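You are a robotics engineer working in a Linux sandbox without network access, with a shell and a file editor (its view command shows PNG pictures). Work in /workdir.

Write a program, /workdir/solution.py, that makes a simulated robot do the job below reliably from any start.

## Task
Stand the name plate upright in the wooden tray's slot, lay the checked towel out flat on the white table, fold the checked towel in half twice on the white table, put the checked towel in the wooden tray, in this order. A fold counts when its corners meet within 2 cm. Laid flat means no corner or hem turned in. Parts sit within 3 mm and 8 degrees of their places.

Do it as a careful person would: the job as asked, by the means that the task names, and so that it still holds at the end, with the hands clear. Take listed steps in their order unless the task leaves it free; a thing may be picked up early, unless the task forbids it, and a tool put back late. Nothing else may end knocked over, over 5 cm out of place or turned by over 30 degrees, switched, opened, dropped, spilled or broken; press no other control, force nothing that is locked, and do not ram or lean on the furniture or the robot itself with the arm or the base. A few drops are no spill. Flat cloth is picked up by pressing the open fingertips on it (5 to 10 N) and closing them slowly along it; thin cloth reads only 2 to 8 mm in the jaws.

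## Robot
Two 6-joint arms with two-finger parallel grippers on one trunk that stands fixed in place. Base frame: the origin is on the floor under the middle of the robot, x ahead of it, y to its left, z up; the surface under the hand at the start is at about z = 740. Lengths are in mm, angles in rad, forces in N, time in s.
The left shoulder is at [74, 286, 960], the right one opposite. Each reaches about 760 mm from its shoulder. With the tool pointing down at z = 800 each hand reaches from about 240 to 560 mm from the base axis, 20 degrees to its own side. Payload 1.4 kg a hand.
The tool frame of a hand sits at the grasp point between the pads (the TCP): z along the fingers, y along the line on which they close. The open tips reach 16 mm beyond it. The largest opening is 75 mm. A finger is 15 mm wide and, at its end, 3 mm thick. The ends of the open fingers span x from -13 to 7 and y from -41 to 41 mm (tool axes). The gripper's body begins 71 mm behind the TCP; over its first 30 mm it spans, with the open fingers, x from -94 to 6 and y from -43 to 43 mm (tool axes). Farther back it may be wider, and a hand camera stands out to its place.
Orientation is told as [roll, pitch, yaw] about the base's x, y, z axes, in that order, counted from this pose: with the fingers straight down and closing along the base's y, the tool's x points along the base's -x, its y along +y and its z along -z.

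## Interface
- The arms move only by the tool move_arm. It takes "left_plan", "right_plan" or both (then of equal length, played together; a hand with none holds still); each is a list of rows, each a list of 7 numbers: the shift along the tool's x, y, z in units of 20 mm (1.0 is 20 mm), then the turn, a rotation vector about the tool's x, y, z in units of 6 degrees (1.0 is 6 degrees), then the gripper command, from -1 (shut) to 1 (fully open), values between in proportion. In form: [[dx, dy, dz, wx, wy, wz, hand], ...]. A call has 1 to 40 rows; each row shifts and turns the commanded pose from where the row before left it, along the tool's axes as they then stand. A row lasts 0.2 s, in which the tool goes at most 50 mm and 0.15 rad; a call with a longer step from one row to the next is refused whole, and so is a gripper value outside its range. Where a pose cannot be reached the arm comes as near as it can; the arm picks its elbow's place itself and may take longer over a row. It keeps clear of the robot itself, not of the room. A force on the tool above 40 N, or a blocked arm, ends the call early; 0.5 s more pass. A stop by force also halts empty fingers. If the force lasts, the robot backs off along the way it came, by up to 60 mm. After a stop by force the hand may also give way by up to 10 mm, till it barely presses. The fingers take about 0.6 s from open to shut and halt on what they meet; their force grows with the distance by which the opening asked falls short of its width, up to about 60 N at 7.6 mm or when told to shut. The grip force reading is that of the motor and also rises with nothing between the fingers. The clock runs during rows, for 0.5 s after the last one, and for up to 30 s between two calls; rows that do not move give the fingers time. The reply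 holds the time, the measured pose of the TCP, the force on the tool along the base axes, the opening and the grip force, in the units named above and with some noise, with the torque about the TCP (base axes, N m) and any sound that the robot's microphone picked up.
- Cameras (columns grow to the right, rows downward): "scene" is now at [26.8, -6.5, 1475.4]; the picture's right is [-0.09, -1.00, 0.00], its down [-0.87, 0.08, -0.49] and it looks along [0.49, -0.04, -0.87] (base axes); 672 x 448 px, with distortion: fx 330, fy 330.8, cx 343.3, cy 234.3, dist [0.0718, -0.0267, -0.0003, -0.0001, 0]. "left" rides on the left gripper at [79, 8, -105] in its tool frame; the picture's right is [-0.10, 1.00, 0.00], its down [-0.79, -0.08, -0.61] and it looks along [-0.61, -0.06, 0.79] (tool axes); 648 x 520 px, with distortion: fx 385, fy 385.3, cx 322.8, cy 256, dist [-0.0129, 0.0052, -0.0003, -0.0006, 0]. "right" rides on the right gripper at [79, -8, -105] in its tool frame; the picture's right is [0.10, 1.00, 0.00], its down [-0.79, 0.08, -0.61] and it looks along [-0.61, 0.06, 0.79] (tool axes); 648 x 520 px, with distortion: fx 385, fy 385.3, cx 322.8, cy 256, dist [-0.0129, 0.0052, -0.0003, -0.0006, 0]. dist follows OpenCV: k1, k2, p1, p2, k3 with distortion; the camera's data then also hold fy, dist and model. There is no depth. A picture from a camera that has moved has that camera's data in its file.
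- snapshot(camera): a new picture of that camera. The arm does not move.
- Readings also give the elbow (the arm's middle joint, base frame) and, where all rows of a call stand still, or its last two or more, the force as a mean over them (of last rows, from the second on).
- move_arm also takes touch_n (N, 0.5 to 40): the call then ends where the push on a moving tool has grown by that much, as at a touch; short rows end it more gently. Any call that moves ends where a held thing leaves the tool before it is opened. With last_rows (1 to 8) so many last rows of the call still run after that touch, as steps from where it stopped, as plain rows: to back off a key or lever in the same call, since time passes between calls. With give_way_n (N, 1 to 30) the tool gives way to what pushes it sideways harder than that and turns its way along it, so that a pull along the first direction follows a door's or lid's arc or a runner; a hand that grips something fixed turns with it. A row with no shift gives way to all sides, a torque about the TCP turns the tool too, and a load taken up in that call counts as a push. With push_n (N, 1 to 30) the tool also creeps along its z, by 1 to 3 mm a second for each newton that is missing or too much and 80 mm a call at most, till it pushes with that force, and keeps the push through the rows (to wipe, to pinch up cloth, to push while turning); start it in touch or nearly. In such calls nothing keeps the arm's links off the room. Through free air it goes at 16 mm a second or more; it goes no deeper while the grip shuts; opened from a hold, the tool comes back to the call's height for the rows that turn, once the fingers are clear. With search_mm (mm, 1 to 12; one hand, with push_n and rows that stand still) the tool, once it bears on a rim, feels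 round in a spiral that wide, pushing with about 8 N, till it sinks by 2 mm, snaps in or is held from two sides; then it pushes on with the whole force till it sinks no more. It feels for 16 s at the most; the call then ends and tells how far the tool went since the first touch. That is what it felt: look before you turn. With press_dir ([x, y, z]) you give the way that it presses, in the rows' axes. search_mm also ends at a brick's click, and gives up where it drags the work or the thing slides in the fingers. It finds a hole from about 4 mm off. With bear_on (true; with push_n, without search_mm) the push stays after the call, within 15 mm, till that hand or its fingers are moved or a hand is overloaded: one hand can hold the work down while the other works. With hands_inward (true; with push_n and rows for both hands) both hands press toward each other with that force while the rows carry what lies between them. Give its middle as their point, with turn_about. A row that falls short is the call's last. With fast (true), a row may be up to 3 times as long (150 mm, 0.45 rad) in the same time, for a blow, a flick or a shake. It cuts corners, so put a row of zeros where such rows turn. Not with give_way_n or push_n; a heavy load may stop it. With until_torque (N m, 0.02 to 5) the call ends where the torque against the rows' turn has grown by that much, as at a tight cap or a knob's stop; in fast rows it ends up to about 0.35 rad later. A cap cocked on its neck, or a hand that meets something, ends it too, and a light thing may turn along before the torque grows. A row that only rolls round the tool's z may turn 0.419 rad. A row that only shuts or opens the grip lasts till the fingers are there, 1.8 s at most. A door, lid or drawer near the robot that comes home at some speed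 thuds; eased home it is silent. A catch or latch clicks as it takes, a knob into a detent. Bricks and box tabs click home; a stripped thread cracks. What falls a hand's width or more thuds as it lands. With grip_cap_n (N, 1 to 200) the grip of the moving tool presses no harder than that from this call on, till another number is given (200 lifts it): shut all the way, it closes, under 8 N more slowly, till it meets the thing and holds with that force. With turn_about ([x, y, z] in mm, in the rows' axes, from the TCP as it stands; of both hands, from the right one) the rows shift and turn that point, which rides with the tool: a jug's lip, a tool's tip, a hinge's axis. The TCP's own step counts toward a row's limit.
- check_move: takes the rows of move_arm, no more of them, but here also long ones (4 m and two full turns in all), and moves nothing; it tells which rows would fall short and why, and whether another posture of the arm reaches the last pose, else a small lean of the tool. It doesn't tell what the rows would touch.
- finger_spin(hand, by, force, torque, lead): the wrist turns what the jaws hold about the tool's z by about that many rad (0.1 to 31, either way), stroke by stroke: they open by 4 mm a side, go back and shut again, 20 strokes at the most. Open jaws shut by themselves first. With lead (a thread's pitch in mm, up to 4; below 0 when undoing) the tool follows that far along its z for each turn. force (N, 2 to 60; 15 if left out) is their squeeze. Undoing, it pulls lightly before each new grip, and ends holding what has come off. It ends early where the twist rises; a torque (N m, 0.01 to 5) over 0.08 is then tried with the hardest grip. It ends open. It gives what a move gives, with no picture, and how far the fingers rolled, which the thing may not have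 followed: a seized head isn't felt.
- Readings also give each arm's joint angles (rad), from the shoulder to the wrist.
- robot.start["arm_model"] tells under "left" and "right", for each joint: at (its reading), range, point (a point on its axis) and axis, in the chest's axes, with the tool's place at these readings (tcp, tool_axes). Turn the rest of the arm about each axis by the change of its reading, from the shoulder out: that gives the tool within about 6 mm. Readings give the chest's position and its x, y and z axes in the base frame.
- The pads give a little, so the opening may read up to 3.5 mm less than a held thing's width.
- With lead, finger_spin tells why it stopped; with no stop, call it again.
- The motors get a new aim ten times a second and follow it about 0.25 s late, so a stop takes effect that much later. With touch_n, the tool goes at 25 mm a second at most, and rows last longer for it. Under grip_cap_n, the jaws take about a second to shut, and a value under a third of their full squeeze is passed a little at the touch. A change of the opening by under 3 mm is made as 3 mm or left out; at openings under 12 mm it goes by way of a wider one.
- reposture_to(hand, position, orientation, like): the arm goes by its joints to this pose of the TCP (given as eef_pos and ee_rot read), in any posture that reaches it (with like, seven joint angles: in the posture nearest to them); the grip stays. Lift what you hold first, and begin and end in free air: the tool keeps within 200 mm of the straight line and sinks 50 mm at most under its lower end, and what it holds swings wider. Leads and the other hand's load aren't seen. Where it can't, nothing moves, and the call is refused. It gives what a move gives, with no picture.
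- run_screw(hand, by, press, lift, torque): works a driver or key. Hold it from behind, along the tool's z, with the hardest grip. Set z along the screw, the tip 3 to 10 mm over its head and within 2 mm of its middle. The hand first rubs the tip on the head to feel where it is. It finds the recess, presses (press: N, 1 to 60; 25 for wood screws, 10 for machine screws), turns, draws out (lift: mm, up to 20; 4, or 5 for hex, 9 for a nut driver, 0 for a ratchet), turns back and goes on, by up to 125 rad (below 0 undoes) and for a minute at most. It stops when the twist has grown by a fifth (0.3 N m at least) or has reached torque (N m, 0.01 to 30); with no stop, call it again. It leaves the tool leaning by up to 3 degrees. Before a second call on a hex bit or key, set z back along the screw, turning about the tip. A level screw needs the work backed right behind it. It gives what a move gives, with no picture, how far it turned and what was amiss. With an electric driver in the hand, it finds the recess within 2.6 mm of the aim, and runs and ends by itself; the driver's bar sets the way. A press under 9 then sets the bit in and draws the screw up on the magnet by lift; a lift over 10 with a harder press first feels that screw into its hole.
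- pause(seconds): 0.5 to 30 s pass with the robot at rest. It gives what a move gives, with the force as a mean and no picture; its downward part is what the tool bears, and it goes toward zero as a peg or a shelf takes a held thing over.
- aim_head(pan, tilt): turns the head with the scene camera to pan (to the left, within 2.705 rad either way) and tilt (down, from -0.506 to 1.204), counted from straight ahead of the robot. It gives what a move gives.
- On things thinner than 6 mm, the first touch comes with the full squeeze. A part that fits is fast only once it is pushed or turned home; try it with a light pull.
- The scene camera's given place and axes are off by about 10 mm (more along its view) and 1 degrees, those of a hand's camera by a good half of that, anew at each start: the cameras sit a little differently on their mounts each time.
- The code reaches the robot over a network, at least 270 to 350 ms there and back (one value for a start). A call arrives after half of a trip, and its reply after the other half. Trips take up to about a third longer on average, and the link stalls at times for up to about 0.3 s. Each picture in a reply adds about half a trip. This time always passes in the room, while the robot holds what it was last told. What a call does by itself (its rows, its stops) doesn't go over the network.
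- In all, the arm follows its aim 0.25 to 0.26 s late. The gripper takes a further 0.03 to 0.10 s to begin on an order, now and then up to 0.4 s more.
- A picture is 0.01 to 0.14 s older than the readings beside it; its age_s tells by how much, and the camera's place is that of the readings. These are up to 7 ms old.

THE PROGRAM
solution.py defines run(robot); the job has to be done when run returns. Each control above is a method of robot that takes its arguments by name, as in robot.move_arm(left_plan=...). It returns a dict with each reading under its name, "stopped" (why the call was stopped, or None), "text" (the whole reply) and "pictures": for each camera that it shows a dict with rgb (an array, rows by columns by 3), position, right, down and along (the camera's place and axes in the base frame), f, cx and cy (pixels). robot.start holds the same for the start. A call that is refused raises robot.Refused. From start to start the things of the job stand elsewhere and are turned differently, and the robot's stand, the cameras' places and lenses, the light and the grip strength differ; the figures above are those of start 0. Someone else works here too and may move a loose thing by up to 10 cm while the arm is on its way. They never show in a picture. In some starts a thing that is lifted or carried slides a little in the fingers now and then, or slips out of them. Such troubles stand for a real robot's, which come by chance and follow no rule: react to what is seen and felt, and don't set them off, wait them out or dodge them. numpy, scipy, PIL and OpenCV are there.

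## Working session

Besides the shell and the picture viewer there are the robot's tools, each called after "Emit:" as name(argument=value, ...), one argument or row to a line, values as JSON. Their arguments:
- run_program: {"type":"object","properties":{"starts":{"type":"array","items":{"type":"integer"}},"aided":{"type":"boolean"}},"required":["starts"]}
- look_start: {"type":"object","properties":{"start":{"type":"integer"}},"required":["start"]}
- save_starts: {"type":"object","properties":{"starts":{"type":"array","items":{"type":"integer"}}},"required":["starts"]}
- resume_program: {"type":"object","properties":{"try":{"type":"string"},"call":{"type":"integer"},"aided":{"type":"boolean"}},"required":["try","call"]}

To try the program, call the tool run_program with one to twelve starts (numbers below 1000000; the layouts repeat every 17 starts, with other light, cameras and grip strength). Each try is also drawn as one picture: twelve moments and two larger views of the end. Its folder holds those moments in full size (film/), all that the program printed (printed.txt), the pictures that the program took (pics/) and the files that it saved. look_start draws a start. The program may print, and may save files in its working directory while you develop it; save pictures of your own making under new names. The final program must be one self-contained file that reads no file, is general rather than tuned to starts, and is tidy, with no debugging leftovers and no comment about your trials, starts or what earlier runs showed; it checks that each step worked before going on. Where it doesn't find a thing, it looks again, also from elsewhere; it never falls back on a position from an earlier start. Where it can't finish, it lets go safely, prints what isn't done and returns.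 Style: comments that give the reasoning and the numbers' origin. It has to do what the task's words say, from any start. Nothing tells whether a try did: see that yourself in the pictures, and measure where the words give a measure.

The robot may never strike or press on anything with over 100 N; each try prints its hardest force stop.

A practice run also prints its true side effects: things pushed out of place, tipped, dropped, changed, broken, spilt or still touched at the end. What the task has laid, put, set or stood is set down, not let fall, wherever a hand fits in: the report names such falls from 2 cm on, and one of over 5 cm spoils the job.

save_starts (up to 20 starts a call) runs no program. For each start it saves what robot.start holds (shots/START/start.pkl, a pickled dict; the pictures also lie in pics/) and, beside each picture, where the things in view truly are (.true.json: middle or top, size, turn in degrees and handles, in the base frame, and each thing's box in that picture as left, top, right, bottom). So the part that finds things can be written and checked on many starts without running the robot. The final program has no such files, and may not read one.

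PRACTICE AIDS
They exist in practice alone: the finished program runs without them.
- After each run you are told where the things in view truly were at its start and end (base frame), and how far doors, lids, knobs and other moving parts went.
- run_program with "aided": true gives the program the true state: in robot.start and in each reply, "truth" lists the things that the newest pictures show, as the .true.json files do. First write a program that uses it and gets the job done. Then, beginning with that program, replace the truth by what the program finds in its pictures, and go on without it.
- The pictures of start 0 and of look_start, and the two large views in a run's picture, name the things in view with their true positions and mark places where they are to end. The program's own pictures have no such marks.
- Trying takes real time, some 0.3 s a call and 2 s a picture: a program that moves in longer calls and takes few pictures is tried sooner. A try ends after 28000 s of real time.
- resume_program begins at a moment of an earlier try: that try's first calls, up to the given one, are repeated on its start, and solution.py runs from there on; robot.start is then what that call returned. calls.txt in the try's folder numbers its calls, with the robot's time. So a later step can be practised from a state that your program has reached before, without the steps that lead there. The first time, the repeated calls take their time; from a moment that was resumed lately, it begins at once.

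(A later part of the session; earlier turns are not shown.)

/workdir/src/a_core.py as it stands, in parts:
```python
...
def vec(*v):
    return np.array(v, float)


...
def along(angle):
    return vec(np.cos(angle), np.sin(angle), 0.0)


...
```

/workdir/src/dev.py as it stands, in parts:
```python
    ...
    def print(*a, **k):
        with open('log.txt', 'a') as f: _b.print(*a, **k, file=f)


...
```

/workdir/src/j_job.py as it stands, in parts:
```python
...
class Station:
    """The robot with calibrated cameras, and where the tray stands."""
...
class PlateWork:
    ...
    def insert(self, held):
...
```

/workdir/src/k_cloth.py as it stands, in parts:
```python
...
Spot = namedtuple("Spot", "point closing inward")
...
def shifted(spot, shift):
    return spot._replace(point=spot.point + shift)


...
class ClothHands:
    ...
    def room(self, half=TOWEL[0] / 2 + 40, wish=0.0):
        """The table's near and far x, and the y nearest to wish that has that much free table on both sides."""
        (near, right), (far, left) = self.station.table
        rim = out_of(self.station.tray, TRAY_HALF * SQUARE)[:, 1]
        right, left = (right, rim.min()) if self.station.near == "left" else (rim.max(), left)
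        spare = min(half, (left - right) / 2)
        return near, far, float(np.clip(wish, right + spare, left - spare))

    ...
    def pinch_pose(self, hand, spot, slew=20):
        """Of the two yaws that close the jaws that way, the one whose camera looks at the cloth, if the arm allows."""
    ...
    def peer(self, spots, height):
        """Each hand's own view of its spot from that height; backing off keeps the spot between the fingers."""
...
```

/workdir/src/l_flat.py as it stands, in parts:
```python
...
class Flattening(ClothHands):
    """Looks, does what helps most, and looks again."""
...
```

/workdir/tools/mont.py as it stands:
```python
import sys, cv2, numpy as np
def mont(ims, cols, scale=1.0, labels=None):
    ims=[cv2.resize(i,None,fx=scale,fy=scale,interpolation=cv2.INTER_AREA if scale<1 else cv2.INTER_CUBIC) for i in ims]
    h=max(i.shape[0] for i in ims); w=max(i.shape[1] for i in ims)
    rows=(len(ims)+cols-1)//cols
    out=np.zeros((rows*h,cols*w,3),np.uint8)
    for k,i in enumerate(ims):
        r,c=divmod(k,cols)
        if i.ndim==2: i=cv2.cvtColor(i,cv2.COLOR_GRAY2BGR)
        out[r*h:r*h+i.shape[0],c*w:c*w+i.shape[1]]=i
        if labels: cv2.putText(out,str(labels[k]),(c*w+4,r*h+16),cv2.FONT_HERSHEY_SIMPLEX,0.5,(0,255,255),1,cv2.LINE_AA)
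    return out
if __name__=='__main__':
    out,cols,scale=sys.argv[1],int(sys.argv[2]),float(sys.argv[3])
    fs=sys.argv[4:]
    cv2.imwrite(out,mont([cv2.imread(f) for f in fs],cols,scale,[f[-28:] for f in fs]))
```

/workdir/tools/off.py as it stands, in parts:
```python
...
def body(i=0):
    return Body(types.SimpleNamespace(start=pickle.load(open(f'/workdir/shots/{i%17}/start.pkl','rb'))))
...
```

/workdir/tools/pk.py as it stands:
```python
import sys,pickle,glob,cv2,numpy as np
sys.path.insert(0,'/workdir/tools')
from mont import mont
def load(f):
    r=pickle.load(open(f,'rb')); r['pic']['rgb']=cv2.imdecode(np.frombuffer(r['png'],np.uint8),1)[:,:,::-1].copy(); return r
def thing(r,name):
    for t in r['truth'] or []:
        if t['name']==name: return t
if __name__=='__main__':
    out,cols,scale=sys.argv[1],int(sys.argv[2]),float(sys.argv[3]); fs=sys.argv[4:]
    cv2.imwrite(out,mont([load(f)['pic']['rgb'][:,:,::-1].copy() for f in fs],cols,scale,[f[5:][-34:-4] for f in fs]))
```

```bash
cd /workdir && F=""; for s in 3 9 1 6 12 14; do for t in under2 faces2; do n=$(grep $t runs/147_start$s/log.txt | head -1 | cut -d' ' -f1 | tr -d '#'); F="$F runs/147_start$s/s$(printf %03d $n)_right.pkl"; done; done; python tools/pk.py tmp/a.png 4 0.6 $F; F=""; for s in 8 16 6 3; do F="$F $(ls runs/147_start$s/s*_right.pkl | awk -F/s '{n=substr($NF,1,3)+0} n>192 && n<240' | python -c "
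import sys,re
L=[l.strip() for l in sys.stdin]
k={'8':196,'16':192,'6':236,'3':208}['$s']
print(*[l for l in L if abs(int(l[-13:-10])-k)<=0 or 0<int(l[-13:-10])-k<16][:2])")"; done; echo $F; python tools/pk.py tmp/b.png 4 0.6 $F
```

```text
runs/147_start8/s196_right.pkl runs/147_start8/s206_right.pkl runs/147_start16/s198_right.pkl runs/147_start6/s236_right.pkl runs/147_start3/s208_right.pkl runs/147_start3/s221_right.pkl
```

View /workdir/tmp/a.png

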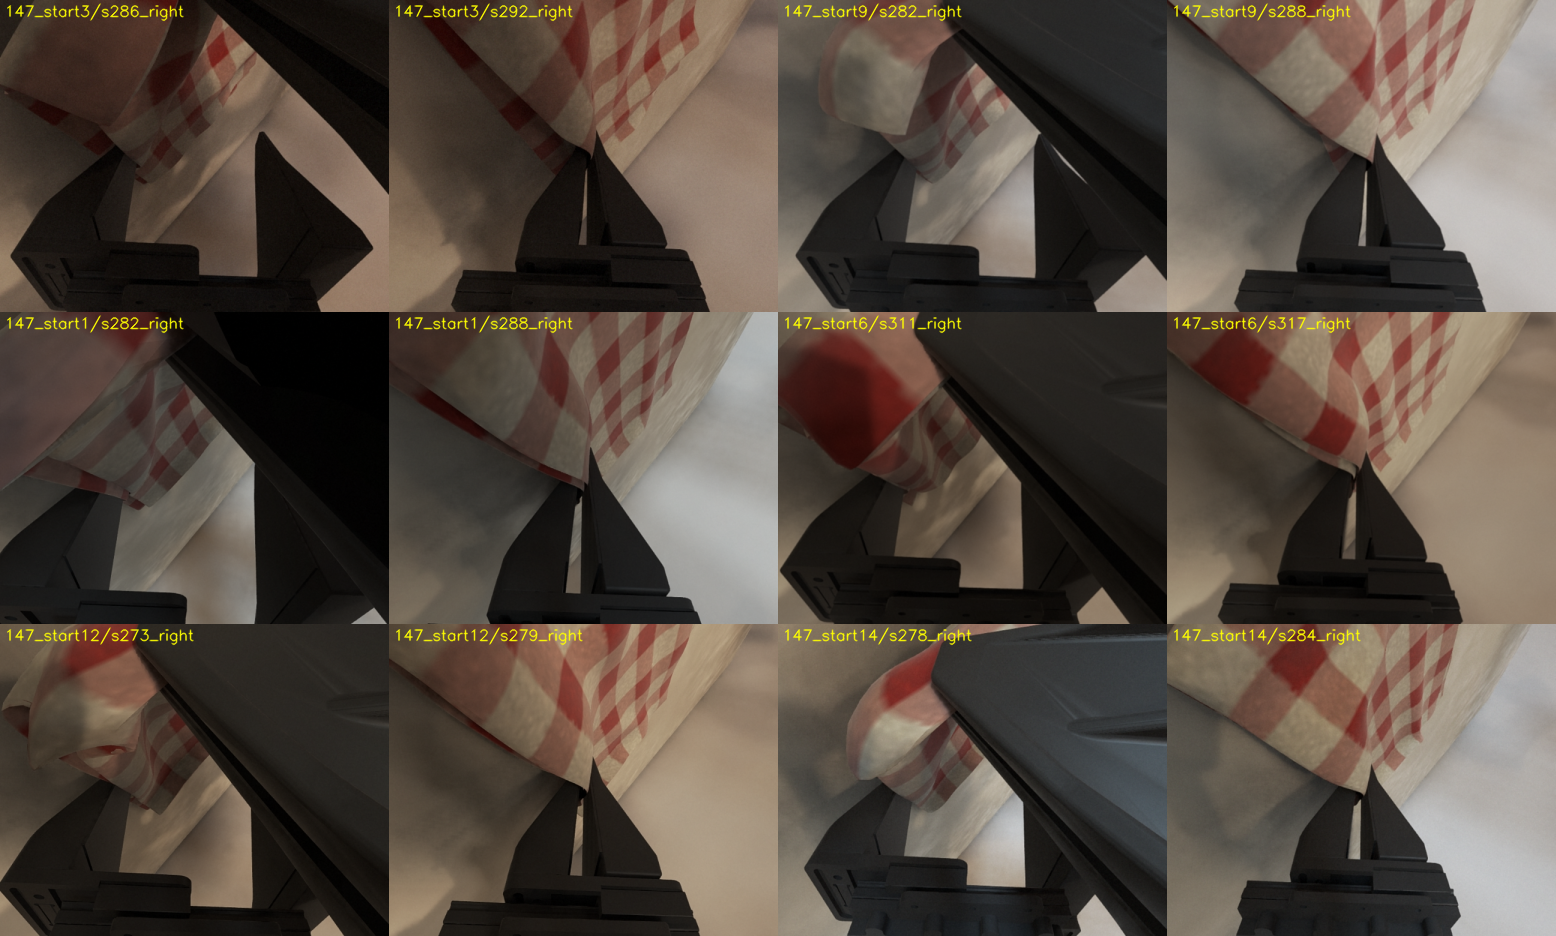

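View /workdir/tmp/b.png

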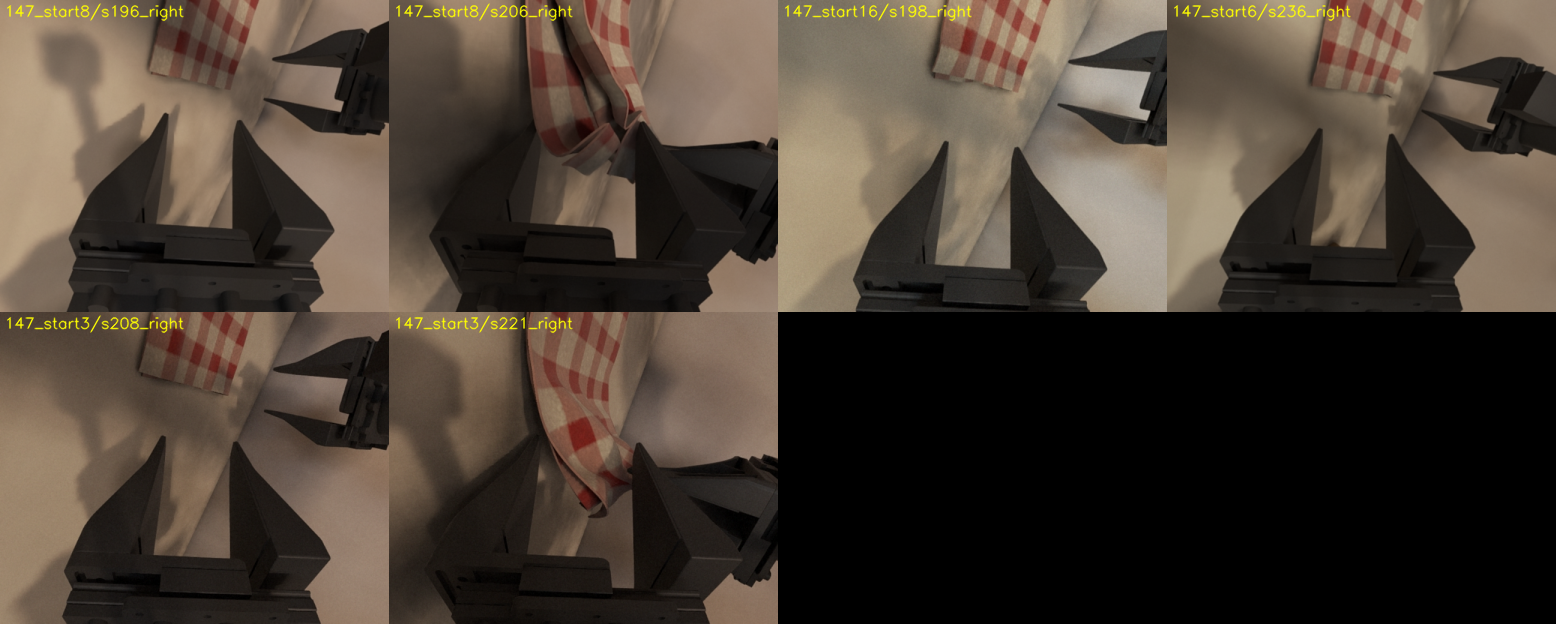

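```bash
cd /workdir && grep -n 'PRESS =' src/*.py; sed -n '/def feel_table/,/^class /p' src/j_job.py; cat > tmp/q.py <<'E'
import sys; sys.path.insert(0,'tools')
from off import *
for x0,y0 in ((285,-158),(285,-308),(235,-358),(235,-258)):
  for front in (5,15,25,35,50):
    b=body(0); st=Station.__new__(Station); st.body=b; st.near='right'; st.tray=vec(x0+285,y0-112,0); st.table=(vec(x0,y0+788-1070),vec(x0+590,y0+788))
    f=Flattening(st); y=f.room()[2]; out=[]
    f.hover=lambda *a:None; f.look_from=lambda h:None
    for dx,dy,inw in ((0,-220,45),(0,220,-45),(320,-220,135),(320,220,-135)):
        inw=np.radians(inw); pt=vec(x0+front+dx,y+dy)+23*along(inw)[:2]; h='left' if dy>0 else 'right'; sp=Spot(pt,inw,inw); r=''
        for fn in (lambda:f.peer({h:sp},150),lambda:f.peer({h:sp},30),lambda:f.pinch_pose(h,shifted(sp,-10*along(inw)[:2]),60),lambda:f.pinch_pose(h,Spot(vec(x0+front+dx+(32 if dx==0 else -32),y+dy*206/220),0,inw),30)):
            try: fn(); r+='+'
            except OutOfReach: r+='-'
        out.append(r)
    print(x0,y0,front,y,out)
E
python tmp/q.py
```

```text
src/j_job.py:5:PRESS = 16.0               # the soft arm turns this overtravel into the 5 to 10 N that a pinch needs
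    def feel_table(self):
        """A pinch needs both fingertips level within a degree, which the cameras alone don't give. So
        each hand bears on the bare table with one fingertip and then the other, in two directions."""
        body, touches = self.body, []
        for hand in HANDS:
            base = body.arm[hand].base[:2]
            for _ in range(3):
                spots = self.look_at_table().bare(70)
                spots = spots[(np.linalg.norm(spots - base, axis=1) < 450) & (spots[:, 0] > 280)]
                if not len(spots):
                    break
                spot = spots[np.linalg.norm(spots - vec(420, SIDE[hand] * 150), axis=1).argmin()]
                felt = []
                for yaw in (0.0, -SIDE[hand] * np.pi / 2):
                    for side in (-1, 1):
                        R = tool_down(yaw, 0.0, side * np.radians(-5))
                        p = at_height(spot, TABLE_Z) - TIP * R[:, 2]
                        if side < 0:
                            body.move({hand: (p + 45 * UP, R)}, by_joints=True, grip=1.0)
                        body.move({hand: [(p + 12 * UP, R)] * (side < 0) + [(p - PRESS * UP, R)]}, step=9, rest=2)
                        felt.append((hand, side, body.reading(hand)))
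                    body.move({hand: (p + 60 * UP, R)}, step=20)
                if np.linalg.norm(self.look_at_table().bare(50) - spot, axis=1).min() < 5:    # and it still is bare
                    touches += felt
                    break
        calibrate(body, *self.surveyed, touches)

    def clear(self, hand, poses, grip):
        """Whether the arm passes these poses without meeting a limit or the robot's stand."""
        if min(self.body.arm[hand].margin(*pose) for pose in poses) < 0.1:
            return False
        rows, (p0, R0) = [], self.body.told[hand]
        for p, R in (self.body.arm[hand].read(*pose) for pose in poses):
            rows.append([float(v) for v in np.r_[R0.T @ (p - p0) / ROW_MM, rotvec(R0.T @ R) / ROW_RAD, grip]])
            p0, R0 = p, R
        return "fall short" not in self.robot.check_move(**{hand + "_plan": rows})["text"]


# ---------------------------------------------------------------- step 1: the name plate

SURE = 0.55                # the lettering scores 0.7 to 0.9, other things under 0.4
PAD = vec(-3, 0, 8)        # the middle of the pads' last 16 mm, tool axes
PLATE_GRIP = vec(0, 0, 16)     # 12 mm under the top edge: the fingertips stay above the slot's box
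SPARE = vec(3, 0, 0)           # room for the last corrections


class PlateWork:
285 -158 5 102.5 ['++-+', '++-+', '++++', '++++']
285 -158 15 102.5 ['++++', '++++', '++++', '++++']
285 -158 25 102.5 ['++++', '++++', '++++', '++++']
285 -158 35 102.5 ['++++', '++++', '++++', '++++']
285 -158 50 102.5 ['++++', '++++', '+++-', '++++']
285 -308 5 0.0 ['++-+', '++-+', '++++', '++++']
285 -308 15 0.0 ['++++', '++++', '++++', '++++']
285 -308 25 0.0 ['++++', '++++', '++++', '++++']
285 -308 35 0.0 ['++++', '++++', '++++', '++++']
285 -308 50 0.0 ['++++', '++++', '++++', '++++']
235 -358 5 0.0 ['++-+', '++-+', '++++', '++++']
235 -358 15 0.0 ['++++', '++++', '++++', '++++']
235 -358 25 0.0 ['++++', '++++', '++++', '++++']
235 -358 35 0.0 ['++++', '++++', '++++', '++++']
235 -358 50 0.0 ['++++', '++++', '++++', '++++']
235 -258 5 2.5 ['++-+', '++-+', '++++', '++++']
235 -258 15 2.5 ['++++', '++++', '++++', '++++']
235 -258 25 2.5 ['++++', '++++', '++++', '++++']
235 -258 35 2.5 ['++++', '++++', '++++', '++++']
235 -258 50 2.5 ['++++', '++++', '++++', '++++']
```

```bash
cd /workdir && wc -l src/*.py && cat src/m_fold.py
```

```text
   391 src/a_core.py
   163 src/b_tray.py
   154 src/c_plate.py
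   293 src/d_towel.py
   107 src/dev.py
   330 src/j_job.py
   318 src/k_cloth.py
   287 src/l_flat.py
   433 src/m_fold.py
    25 src/n_main.py
  2501 total


# ---------------------------------------------------------------- steps 3 and 4: folding, and into the tray

FOLDED = {1: vec(437, 157), 2: vec(220, 166)}      # as measured: each fold's bend takes up a few mm
HALF = FOLDED[1][1] / 2
LAYER = 1.15                        # the cloth's thickness, as felt
STACK = 2 * LAYER + 2               # a leaning fingertip on two layers: it touches with its edge
BITE = 39.0                         # less than two checks of cloth slide under the finger instead of rising
GAP = 11.0                          # the outer finger comes down this far beyond the hems
HOLD = vec(24, 34)                  # from the end and from the hems: corners over 30 mm from a grip droop and get tucked under
RAISED = 9                          # the upper half shows this much farther from the scene camera, being higher
SHORT = 10                          # the upper half can be drawn on, but not pushed back
SKEW = 82                           # of the fingers to the towel's length, in degrees: the wrist's roll ends near 90


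def upright(tip, yaw, lean=0.0, tilt=vec(0, 0, 0)):
    """The pose with the fingertips at tip; lean is in degrees, and tilt swings the fingertips along it by its length."""
    R = rot(np.cross(tilt, UP)) @ tool_down(yaw, np.radians(lean))
    return tip - TIP * R[:, 2], R


class End(namedtuple("End", "corner length width closed", defaults=[vec(0, FOLDED[1][1])])):
    """An end of the towel, once folded: its open corner, the directions along the towel and across it, and how far
    in these the closed corner lies."""

    def at(self, length, width, height):
        return at_height(self.corner + length * self.length + width * self.width, TABLE_Z + height)

    def side_on(self, turn, dip, skew):
        """The axes of a hand that holds the open corner by its faces. Its fingers lie skew to the towel's length and dip
        toward what was the underside; turn takes the end from lying through hanging (90) to lying turned over. In degrees."""
        turn, dip, skew = np.radians((turn, dip, skew))
        z, x = self.width * np.sin(skew) + self.length * np.cos(skew), self.length * np.sin(skew) - self.width * np.cos(skew)
        return rot(turn * np.cross(UP, self.length)) @ rot(dip * np.cross(UP, z)) @ np.c_[x, np.cross(z, x), z]


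class Folding(ClothHands):
    """The first fold is made by lifting the towel by the fold line. A pinch doesn't take several layers surely, and
    layers that are pushed up into a tent shift by 12 mm unless a fold joins them. So from then on the hand on the
    tray's side holds the towel by its faces, and the other one lifts the edge for it."""

    def __init__(self, station):
        super().__init__(station)
        self.hand, self.helper, self.side = station.near, OTHER[station.near], SIDE[station.near]
        self.folds, self.creased = 0, False
        self.shift = vec(0, 0)    # from the scene camera's view to the helper's, in the middle of the table
        self.toward = 0.0         # the heading of the folded towel's length: its outline doesn't tell the two ends apart

    def run(self):
        """Looks, does the next step, and looks again. A fold that went wrong is undone by laying the towel out anew."""
        restarts = 0
        for _ in range(30):
            if self.body.now['time'] > V.get('end', 1e9): break
            try:
                if self.folds == 0:
                    if V.get('once') and self.creased: break
                    self.first_fold(Flattening(self.station).run())
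                    continue
                top = self.look()
                if self.folds == 2 and self.stowed(top):
                    return
                frame = self.packet(top)
                if frame is None:
                    self.folds, restarts = 0, restarts + 1
                    if restarts > V.get('restarts', 2):
                        break
                elif self.folds == 1:
                    if self.place_strip(frame):
                        self.second_fold(frame) if self.creased else self.crease(frame, top)
                elif self.turn_packet(frame):
                    self.stow(top, frame)
            except Lost as lost:
                blame(lost)
                self.put_down()
                V['lost'] = V.get('lost', 0) + 1
                if V['lost'] >= V.get('once', 99): break
        raise Trouble("the towel is not in the tray" if self.folds == 2 else "the towel is not folded twice")

    def packet(self, top):
        """The folded towel's frame, with x along its length; None if its size is wrong."""
        sheets = top.sheets()
        if not sheets:
            return None
        frame, size = sheets[0].outline()
        if size[0] < size[1]:
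            frame, size = frame + (0, 0, np.pi / 2), size[::-1]
        frame[2] = self.toward + wrap(frame[2] - self.toward, np.pi)
        dev_fold(self.body, frame, size, 'packet%d' % self.folds)
        return frame if (np.abs(size - FOLDED[self.folds]) < 22).all() else None

    def slide(self, frame, goal, places, width):
        """Moves the towel from frame to goal under fingertips that press on these places of it. Cloth
        holds better on cloth than on the table, so the layers stay as they are."""
        body, ways = self.body, {}
        steps = [frame + s * (goal - frame) for s in np.linspace(0, 1, 7)]
        for hand, place in places.items():
            ahead = self.azimuth(hand, out_of(steps[3], place))
            yaw = ahead - steps[3][2] + (0 if width else wrap(steps[3][2] + np.pi / 2 - ahead, np.pi))
            ways[hand] = [body.arm[hand].reach(at_height(out_of(step, place), TABLE_Z + 3), yaw + step[2], 0.0, True, 40)
                          for step in steps]
            if not all(ways[hand]):
                raise OutOfReach
        pressed = {h: [self.pressed(h, *pose, 6) for pose in way] for h, way in ways.items()}
        self.hover({h: way[0] for h, way in ways.items()}, 45, opening(width))
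        body.move({h: [(way[0][0] + 12 * UP, way[0][1]), pressed[h][0]] for h, way in ways.items()}, step=9, rest=1)
        if width:                # it takes both fingertips to turn the towel with one hand
            self.level(places)
        body.move({h: [(p, R @ way[0][1].T @ body.aim(h)[1]) for p, R in way] for h, way in pressed.items()}, step=12)
        body.move({h: (way[-1][0] + 60 * UP, way[-1][1]) for h, way in ways.items()}, step=14)
        self.toward = frame[2] + 0.7 * (goal[2] - frame[2])       # the fingertips slip by about a quarter of the turn

    def take_edge(self, pose, out, layers, bite, give):
        """pose: where the helper's inner finger pins all layers. The outer one comes along the table and pushes their edges
        up against it, into a tent. Till they have all begun to rise, the hand rolls so that this finger stays down.
        The outer finger's friction bends the arm by give, which is made up for. Returns how far the pin skidded."""
        body, hand, wide, (p, axes) = self.body, self.helper, bite + GAP, pose

        def roll(width):
            return rot(np.arcsin(layers * LAYER / (max(width, bite) + 3)) * np.cross(UP, out))

        def at(height):
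            return {hand: jaw_pose(p + TIP * axes[:, 2] + height * UP, roll(wide) @ axes, out, wide)}

        body.move(at(25), step=15, grip=opening(wide), rest=1)
        self.press(at(0), 2.5)
        aim, R = body.aim(hand)
        pin, R = aim - jaw_pose(np.zeros(3), R, out, wide)[0], roll(wide).T @ R
        stroke = [(*jaw_pose(pin - give * out, roll(width) @ R, out, width), opening(width)) for width in np.r_[wide:3:-5, 0, 0, 0]]
        if body.play({hand: stroke}):
            body.jaws([hand], -1.0, rows=2)
        skid = body.tip(hand) - body.aim(hand)[0] - TIP * R[:, 2]
        print("#%d edge" % body.robot.n, body.width(hand), body.tip(hand) - p - TIP * axes[:, 2], skid)
        if body.width(hand) < 0.5:
            raise Lost
        self.holds[hand] = heading(-out) - yaw_of(axes)
        return body.tip(hand) - p - TIP * axes[:, 2] - 3 * out

    def lay_edge(self, pose, out):
        """Lets go of a tent at that pose. Only the outer finger moves, and the cloth springs after it."""
        body, hand, (p, R) = self.body, self.helper, pose
        body.move({hand: pose}, step=10, rest=1)
        body.play({hand: [(*jaw_pose(p + TIP * R[:, 2], R, out, width), opening(width + body.width(hand)))
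                          for width in (0, 5, 10, 15, 20, 24, 24)]})
        self.holds.pop(hand, None)
        body.move({hand: (body.aim(hand)[0] - 45 * R[:, 2] + 15 * UP, R)}, step=12)

    def slip_under(self, way):
        """The lower finger goes under the lifted towel. If its tip meets the table it jams, and tries again higher up."""
        for higher in (0, 5):
            if not self.body.move({self.hand: [(p + higher * UP, R) for p, R in way]}, step=10, rest=1):
                return
        raise Lost

    def pat(self, spots, layers):
        """The helper presses a ridge flat at these spots, with its fingertips in line with it."""
        body, hand, way = self.body, self.helper, []
        for spot in spots:
            if self.within_reach({hand: spot}):
                p, R = self.pinch_pose(hand, spot)
                way += [(p + (layers * LAYER + height) * UP, R) for height in (24, -12, -12, 24)]
        if way:
            self.hover({hand: way[0]}, 25, opening(32))
            body.move({hand: way + [(way[-1][0] + 25 * UP, way[-1][1])]}, step=12)

    # ---- the first fold

    def first_fold(self, sheet):
        """The hands lift the towel by its middle line. The corners then miss by twice the pinch's error, so each hand
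        aims by the stripes that its own camera sees. It pinches 66 mm in: nearer to the hem, the pleat rucks it."""
        body, spots = self.body, line_spots(sheet, TOWEL[1] / 2, 66)
        inked = np.diff(sheet.pattern(vec((10, TOWEL[1] / 2 - 10), (10, TOWEL[1] / 2 + 10))))[0] * CHECK / 2
        shifts, views = self.match(spots, sheet.top)
        for hand in HANDS:
            spot = shifted(spots[hand], shifts[hand])
            frame, sides = np.r_[spot.point, spot.closing], np.sort(np.sin(spot.inward - spot.closing) * vec(-10, 50))
            flanks = vec(*(views[hand].stripe(frame, (x - 40, sides[0]), (x + 40, sides[1])) - inked for x in (-45, 45)))
            print("   flanks", wrap(flanks, 40))
            off = np.angle(np.exp(1j * np.pi * flanks / CHECK).sum()) * CHECK / np.pi
            spots[hand] = shifted(spot, off * along(spot.closing)[:2])
        self.pinch(spots, 2.5)
        span = norm(body.tip("left") - body.tip("right")) + 12
        self.lay_doubled(TOWEL[1] / 2, span, 1, max(self.room()[0] + 195, 480), -self.side * 60)
        self.folds, self.toward, self.creased = 1, -self.side * np.pi / 2, False

    def crease(self, frame, top):
        """A fold that isn't pressed stands up by a check, and that flange would kink in the second fold."""
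        spots = [Spot(out_of(frame, (x, self.side * (FOLDED[1][1] / 2 - 9))), frame[2], frame[2] + self.side * np.pi / 2)
                 for x in np.linspace(-180, 180, 6)]
        self.shift = self.match({self.helper: spots[2]}, top)[0][self.helper]
        self.pat([shifted(spot, self.shift) for spot in spots], 2)
        self.creased = True

    # ---- the second fold

    def place_strip(self, frame):
        """Brings the end on the tray's side to where both hands reach it all the way over. Returns whether it is there already."""
        (near, right), (_, left) = self.station.table
        heading_ = -self.side * np.radians(102)
        corner = vec(max(392, near + 105), -self.side * min(-10, (left if self.side < 0 else -right) - 470), heading_)
        goal = np.r_[out_of(corner, FOLDED[1] / 2 * (1, self.side)), heading_]
        if np.abs((frame - goal) / (18, 22, 0.07)).max() < 1:
            return True
        self.slide(frame, goal, {self.hand: (-135, 0), self.helper: (115, 0)}, 0)

    def corner(self, view, end, outward, closed, reach):
        """Where the open or the closed corner shows, along and across that end, which faces along the towel's length
        (outward = 1) or against it."""
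        width, side = FOLDED[1][1] * closed, self.side * (1 if closed else -1)
        frame = np.r_[end.at(0, width, 0)[:2], heading(end.length)]
        box = view.extent(frame, *np.sort([vec(-45, -45) - reach / 2, vec(8, 8) + reach] * vec(outward, side), 0))
        if box is None:
            raise Lost
        return vec(box[int(outward > 0), 0], self.side * box[int(side > 0), 1] + width)

    def sight(self, end):
        """Each hand looks at its own corner of the end."""
        self.hover({self.hand: self.hand_pose(end, end.at(-25, -25, 50), 0, 70, 42),
                    self.helper: self.helper_pose(end, end.at(20, 145, 60))}, 0, opening(42))
        first, last = (self.corner(self.look_from(hand), end, -1, closed, 30) for closed, hand in enumerate((self.hand, self.helper)))
        print("   end", first, last)
        if np.abs(first).max() > 34 or np.abs(last - first - (0, FOLDED[1][1])).max() > 25:
            raise Lost
        return End(end.at(*first, 0), end.length, end.width, last - first)

    def red_check(self, top, end):
        """The frame of a red check near the far end's open corner, with x along the towel."""
        reds = top.reds()
        places = (reds - end.corner[:2]) @ vec(end.length, end.width)[:, :2].T
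        sheets = top.sheets(reds[(np.abs(places - (-60, HALF)) < 130).all(1)])
        if not sheets or len(sheets[0].members) < 5:
            raise Lost
        frames = sheets[0].frames(sheets[0].on_cloth)
        frame = frames[np.linalg.norm(frames[:, :2] - end.at(-70, 60, 0)[:2], axis=1).argmin()]
        return np.r_[frame[:2], heading(end.length) + wrap(frame[2] - heading(end.length), np.pi / 2)]

    def helper_pose(self, end, tip, tilt=0, lean=0):
        """The helper's pose with its jaws closing along the towel's length. It leans away from the robot, and tilts
        away from its shoulder, as wished or as far as its reach needs."""
        grid = cells((0, -3), (15, 6)).reshape(-1, 2) * 5
        for angle, leaning in grid[np.argsort(((grid - (tilt, lean)) ** 2) @ (1 if tilt else 99, 2), kind="stable")]:
            pose = upright(tip, heading(end.width), leaning, -np.radians(angle) * end.length)
            spare = 0 if tilt else 45 * UP - 40 * end.length        # to come down from above with the jaws open
            if all(self.body.arm[self.helper].fits(pose[0] + off, pose[1], 0.12) for off in (0, spare)):
                return pose
        raise OutOfReach

    def hand_pose(self, end, tip, turn, skew=SKEW, width=4, dip=35):
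        """The pose of the hand that holds the faces, with its lower fingertip at tip. Near the table it dips,
        for its body's sake."""
        grid = cells((-6, -3), (7, 8)).reshape(-1, 2) * 3
        cos = np.cos(np.radians(turn))
        for more, askew in grid[np.argsort((grid ** 2) @ (1, 2), kind="stable")]:
            R = end.side_on(turn, dip * np.sign(cos) * abs(cos) ** 0.6 + more, skew + askew)
            pose = jaw_pose(tip, R, UP, width * abs(cos))
            if self.body.arm[self.hand].fits(*pose, 0.12):
                return pose
        raise OutOfReach

    def second_fold(self, frame):
        """Both hands turn one end over onto the other. No open corner hangs free meanwhile: one that
        does gets tucked under as it lands."""
        end = End(at_height(out_of(frame, -FOLDED[1] / 2 * (1, self.side)) + self.shift, 0),
                  along(frame[2]), along(frame[2] + self.side * np.pi / 2))
        try:
            end, holds = self.take_end(self.sight(end))
        except Lost:
            if self.hand in self.holds:
                self.slip_off(-end.width, [self.hand])
            raise
        self.land(self.turn_over(end, holds), holds)

    def take_end(self, end):
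        """The helper lifts the end near its open side, and the other hand slips a finger into the arch that this makes.
        Then the helper lets go, and takes the closed side in a tent. Returns the end, and both grips' places on it."""
        body, hand, helper, wide = self.body, self.hand, self.helper, V.get('wide', 60)

        def lying(length, width, height, gap=wide, skew=70):
            """The flatter the finger, the less it pushes the hems; the wider the jaws, the flatter it can lie."""
            return self.hand_pose(end, end.at(length, width, height), 0, skew, gap, 35 - 9 * gap / wide)

        p, R = self.helper_pose(end, end.at(BITE + 58 * end.closed[0] / end.closed[1], V.get('at', 58), STACK), lean=-10)
        body.move({helper: (p + 45 * UP, R)}, step=20)
        skid = self.take_edge((p, R), -end.length, 2, BITE, V.get('give', 14)) @ end.length
        p, end = p + skid * end.length, end._replace(corner=end.at(skid, 0, 0))
        body.move({hand: lying(-15, -30, 28)}, grip=opening(wide))
        body.move({helper: (p + V.get('lift', 62) * UP + 14 * end.length, R)}, step=10)
        self.slip_under([lying(V.get('enter', 64), width, 5) for width in (-27, V.get('depth', 32))])      # where the arch is highest
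        dev_see(body, hand, end, 'under')
        self.lay_edge((p + 36 * UP + 4 * end.length, R), -end.length)
        body.move({helper: self.helper_pose(end, end.at(20, 145, 60))}, step=20, grip=opening(42))
        dev_see(body, hand, end, 'lying')
        body.move({hand: lying(*HOLD, 5, wide, SKEW)}, step=8)
        dev_see(body, hand, end, 'slid')
        if body.play({hand: [(*lying(*HOLD, 6, width + 3, SKEW), opening(width)) for width in np.r_[wide - 8:0:-8, 0, 0, 0]]}):
            body.jaws([hand], -1.0, rows=3)
        self.holds[hand] = 0.0
        dev_see(body, hand, end, 'faces')
        if body.width(hand) < 0.5:
            raise Lost
        hold = vec(end.length, end.width) @ (body.tip(hand) - end.corner) + (3, -5)        # the arch has drawn the hems in
        tent = self.corner(self.look_from(helper), end, -1, True, 24) + (BITE, -32)
        print("   hold", hold, tent)
        pose = self.helper_pose(end, end.at(*tent, STACK))
        body.move({helper: (pose[0] + 50 * UP, pose[1])}, step=20)
        self.take_edge(pose, -end.length, 2, BITE, V.get('give', 14))
        return end, {hand: hold, helper: tent}

    def carry_end(self, end, holds, way, step):
        """way: how far along the towel the open corner's hold is, its height, by how much it is turned, and the helper's tilt."""
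        body, goals, (hold, tent) = self.body, {self.hand: [], self.helper: []}, holds.values()
        for length, height, turn, tilt in way:
            foot = (tent - hold)[0] * along(np.radians(turn))        # what is farther from the end hangs lower
            goals[self.hand].append(self.hand_pose(end, end.at(length, hold[1], height), turn))
            goals[self.helper].append(self.helper_pose(end, end.at(length + foot[0], tent[1] - 3, height - foot[1]), tilt))
        stopped = body.move(goals, step=step)
        print("   w", [body.width(hand) for hand in HANDS], stopped)
        if stopped:
            raise Lost

    def turn_over(self, end, holds):
        """The hands don't reach across the whole length, so they first drag the other end toward them. It then stays
        where the scene camera sees it, and the checks of both halves tell how to bring the corners together. Returns that end."""
        inset, shift = holds[self.hand][0], at_height(self.shift, 0)
        self.carry_end(end, holds, [(inset, 28, 12, 5), (inset - 8, 80, 38, 15)], 10)
        self.carry_end(end, holds, [(inset - 50, 165, 58, 30), (inset - 110, 225, 72, 40)], 16)
        top, end = self.look_from("scene"), end._replace(corner=end.at(190, 0, 0) - shift)
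        check = self.red_check(top, end)
        end = End(end.corner, along(check[2]), along(check[2] + self.side * np.pi / 2))
        seen = into(check, end.at(*self.corner(top, end, 1, False, 50), 0))
        offset = (np.floor(seen / CHECK) + 0.5) * CHECK
        corner = out_of(check, offset)
        end = end._replace(corner=at_height(corner, 0) + shift)
        print("   lower", seen, offset)
        # A little above the diagonal on which the upper half would hang straight down.
        half = FOLDED[1][0] / 2 - inset
        self.carry_end(end, holds, [(-inset - SHORT - s * half, 14 + s ** 0.7 * (half - 6), 180 - 92 * s ** 0.6, 45 - 10 * (s > 0.2))
                                    for s in (1.1, 0.8, 0.6, 0.42, 0.27, 0.15, 0.06, 0)], 13)
        self.folds = 2
        dev_see(self.body, "scene", end, 'before')
        # Both sides have an even number of checks, so the upper pattern lies one check off the lower one.
        try:
            check = self.red_check(self.look_from("scene"), end)
            miss = wrap(offset + CHECK - into(check, corner + (RAISED * end.width + (7 - SHORT) * end.length)[:2]), 2 * CHECK)
        except Lost:
            miss = vec(0, 0)
        print("   MISS", miss, np.degrees(check[2]))
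        end = end._replace(corner=end.at(-miss[0], -self.side * miss[1], 0))
        self.carry_end(end, holds, [(-inset, 14, 180, 45)], 8)
        return end

    def land(self, end, holds):
        """The tent's outer half is left folded back. The helper strokes it out while the other hand still holds on."""
        body, hand, helper = self.body, self.hand, self.helper
        dev_see(body, hand, end, 'low')
        foot = at_height(body.aim(helper)[0] + TIP * body.aim(helper)[1][:, 2], TABLE_Z + STACK + 6)
        self.lay_edge(self.helper_pose(end, foot, 45), -end.length)
        p, R = self.helper_pose(end, foot)
        body.move({helper: (p + 35 * UP - 14 * end.length, R)}, step=14, grip=-1.0)
        dev_see(body, helper, end, 'flap')
        body.move({helper: [(p + up * UP + on * end.length, R) for on, up in ((-14, 2), (24, 2), (24, -14), (24, 45))]}, step=8)
        dev_see(body, helper, end, 'stroked')
        self.slip_off(-unit(body.aim(hand)[1][:, 2] * (1, 1, 0)), [hand])
        dev_see(body, hand, end, 'off')
        self.toward = heading(end.length)

    # ---- into the tray

    def turn_packet(self, frame):
        """Turns the closed side toward the tray, with room for a hand between the two and for the other hand's
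        finger before the second fold. Returns whether the towel lies so already."""
        beside = HALF + max(TRAY_HALF[1] - self.side * self.station.tray[1] + 125, -20)
        goal = vec(max(402, self.room()[0] + 150), -self.side * beside, 0.0)
        if np.abs((frame - goal) / (20, 25, 0.1)).max() < 1:
            return True
        goal[2] = frame[2] - np.clip(1.15 * frame[2], -2, 2)
        self.slide(frame, goal, {self.nearer_hand(frame + goal): (0, 0)}, 70)

    def stow(self, top, frame):
        """The helper lifts the second fold a little. The other hand slips a finger under the closed side, takes it by its
        faces and draws the towel in over the rim, low down: layers that hang free fan out."""
        body, tray, hand, helper, side = self.body, self.station.tray, self.hand, self.helper, self.side
        edge = np.r_[out_of(frame, (0, side * HALF)), frame[2] + side * np.pi / 2]
        shifts, views = self.match({hand: Spot(edge[:2], edge[2], frame[2])}, top)
        edge[:2] += shifts[hand]
        box = views[hand].extent(edge, (-50, -35), (30, 35))
        if box is None:
            raise Lost
        middle, out, ahead = np.r_[out_of(edge, (box[1, 0], 0)), 0], along(edge[2]), along(frame[2])
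        dev_fold(body, frame, box[1], 'side')

        # The fingers also point 40 degrees away from the robot, or they wouldn't reach the farthest tray.
        lying = rot(side * np.radians(20) * UP) @ rot(np.radians(50) * np.cross(UP, out)) @ tool_down(frame[2], np.radians(15))

        def pose(point, z, steeper=0, width=0.0):
            """With the lower fingertip at that place."""
            return jaw_pose(at_height(point, z), rot(np.radians(steeper) * np.cross(out, UP)) @ lying, -out, width)

        deep, beyond, bite = V.get('deep', 30), V.get('v', 20), 30
        entry, hold = middle - deep * out - 30 * ahead, middle - deep * out + beyond * ahead
        self.hover({hand: pose(entry + 110 * out, TABLE_Z, 0, OPEN_MM)}, 45, 1.0)
        nose = np.r_[(middle - FOLDED[2][0] / 2 * ahead - 35 * out)[:2], frame[2] + np.pi]
        self.hover({helper: upright(at_height(out_of(nose, (-12, 0)), TABLE_Z), nose[2] - side * np.pi / 2, 20)}, 45, 1.0)
        box = self.look_from(helper).extent(nose, (-50, -25), (30, 25))
        if box is None:
            raise Lost
        p, R = upright(at_height(out_of(nose, (box[1, 0] - bite, 0)), TABLE_Z + STACK + 2 * LAYER + 1), nose[2] - side * np.pi / 2, 30)
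        self.take_edge((p, R), -ahead, 4, bite, 4)
        body.move({helper: (p + 55 * UP + 8 * ahead, R)}, step=10)
        self.slip_under([pose(point, TABLE_Z + 10, 0, OPEN_MM) for point in (entry + (deep + 15) * out, entry, hold)])
        dev_see(body, hand, frame, 'under2')
        self.lay_edge((p + 3 * UP, R), -ahead)
        self.station.park([helper])
        if body.play({hand: [(*pose(hold, TABLE_Z + 8, 0, width + 4), opening(width)) for width in np.r_[66:0:-9, 0, 0, 0]]}):
            body.jaws([hand], -1.0, rows=3)
        dev_see(body, hand, frame, 'faces2')
        place, z, steeper = hold[:2], TABLE_Z + 6, 0
        if body.width(hand) > 1.5:
            way = [out_of(tray, (beyond - 5, side * y)) for y in (-TRAY_HALF[1] - 80, -60, 0, HALF - deep - 7, HALF - deep + 8)]
            place, z, steeper = way[4], TRAY_FLOOR + 10, 20
            body.move({hand: [pose(hold, TABLE_Z + 25), pose(way[0], RIM_Z + 30)]}, step=14)
            dev_see(body, hand, tray, 'rim')
            body.move({hand: [pose(way[1], RIM_Z + 30, 5), pose(way[2], RIM_Z + 30, 10), pose(way[3], RIM_Z, 15), pose(place, z, steeper)]}, step=11)
        # The lower finger draws out along the tray's floor and rises before it meets the wall.
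        body.play({hand: [(*pose(place + (back * out - 0.6 * up * ahead)[:2], z + up, steeper, width), opening(width + 4)) for width, back, up in
                          ((8, 0, 0), (16, 0, 0), (24, 0, 0), (24, 6, 3), (24, 12, 7), (24, 18, 12), (24, 24, 20), (24, 30, 35), (24, 36, 60))]})
        body.move({hand: (body.aim(hand)[0] + vec(-40, 0, 60), body.aim(hand)[1])}, step=20)

    def stowed(self, top):
        """A quarter of the folded towel's top is red, of which about 7000 mm2 show."""
        inside, outside = reds_in_tray(top.view, self.station.tray)
        dev_fold(self.body, self.station.tray, vec(inside, outside), 'stowed?')
        return inside > 3500 and outside < 400 and not top.cloth.any()
```

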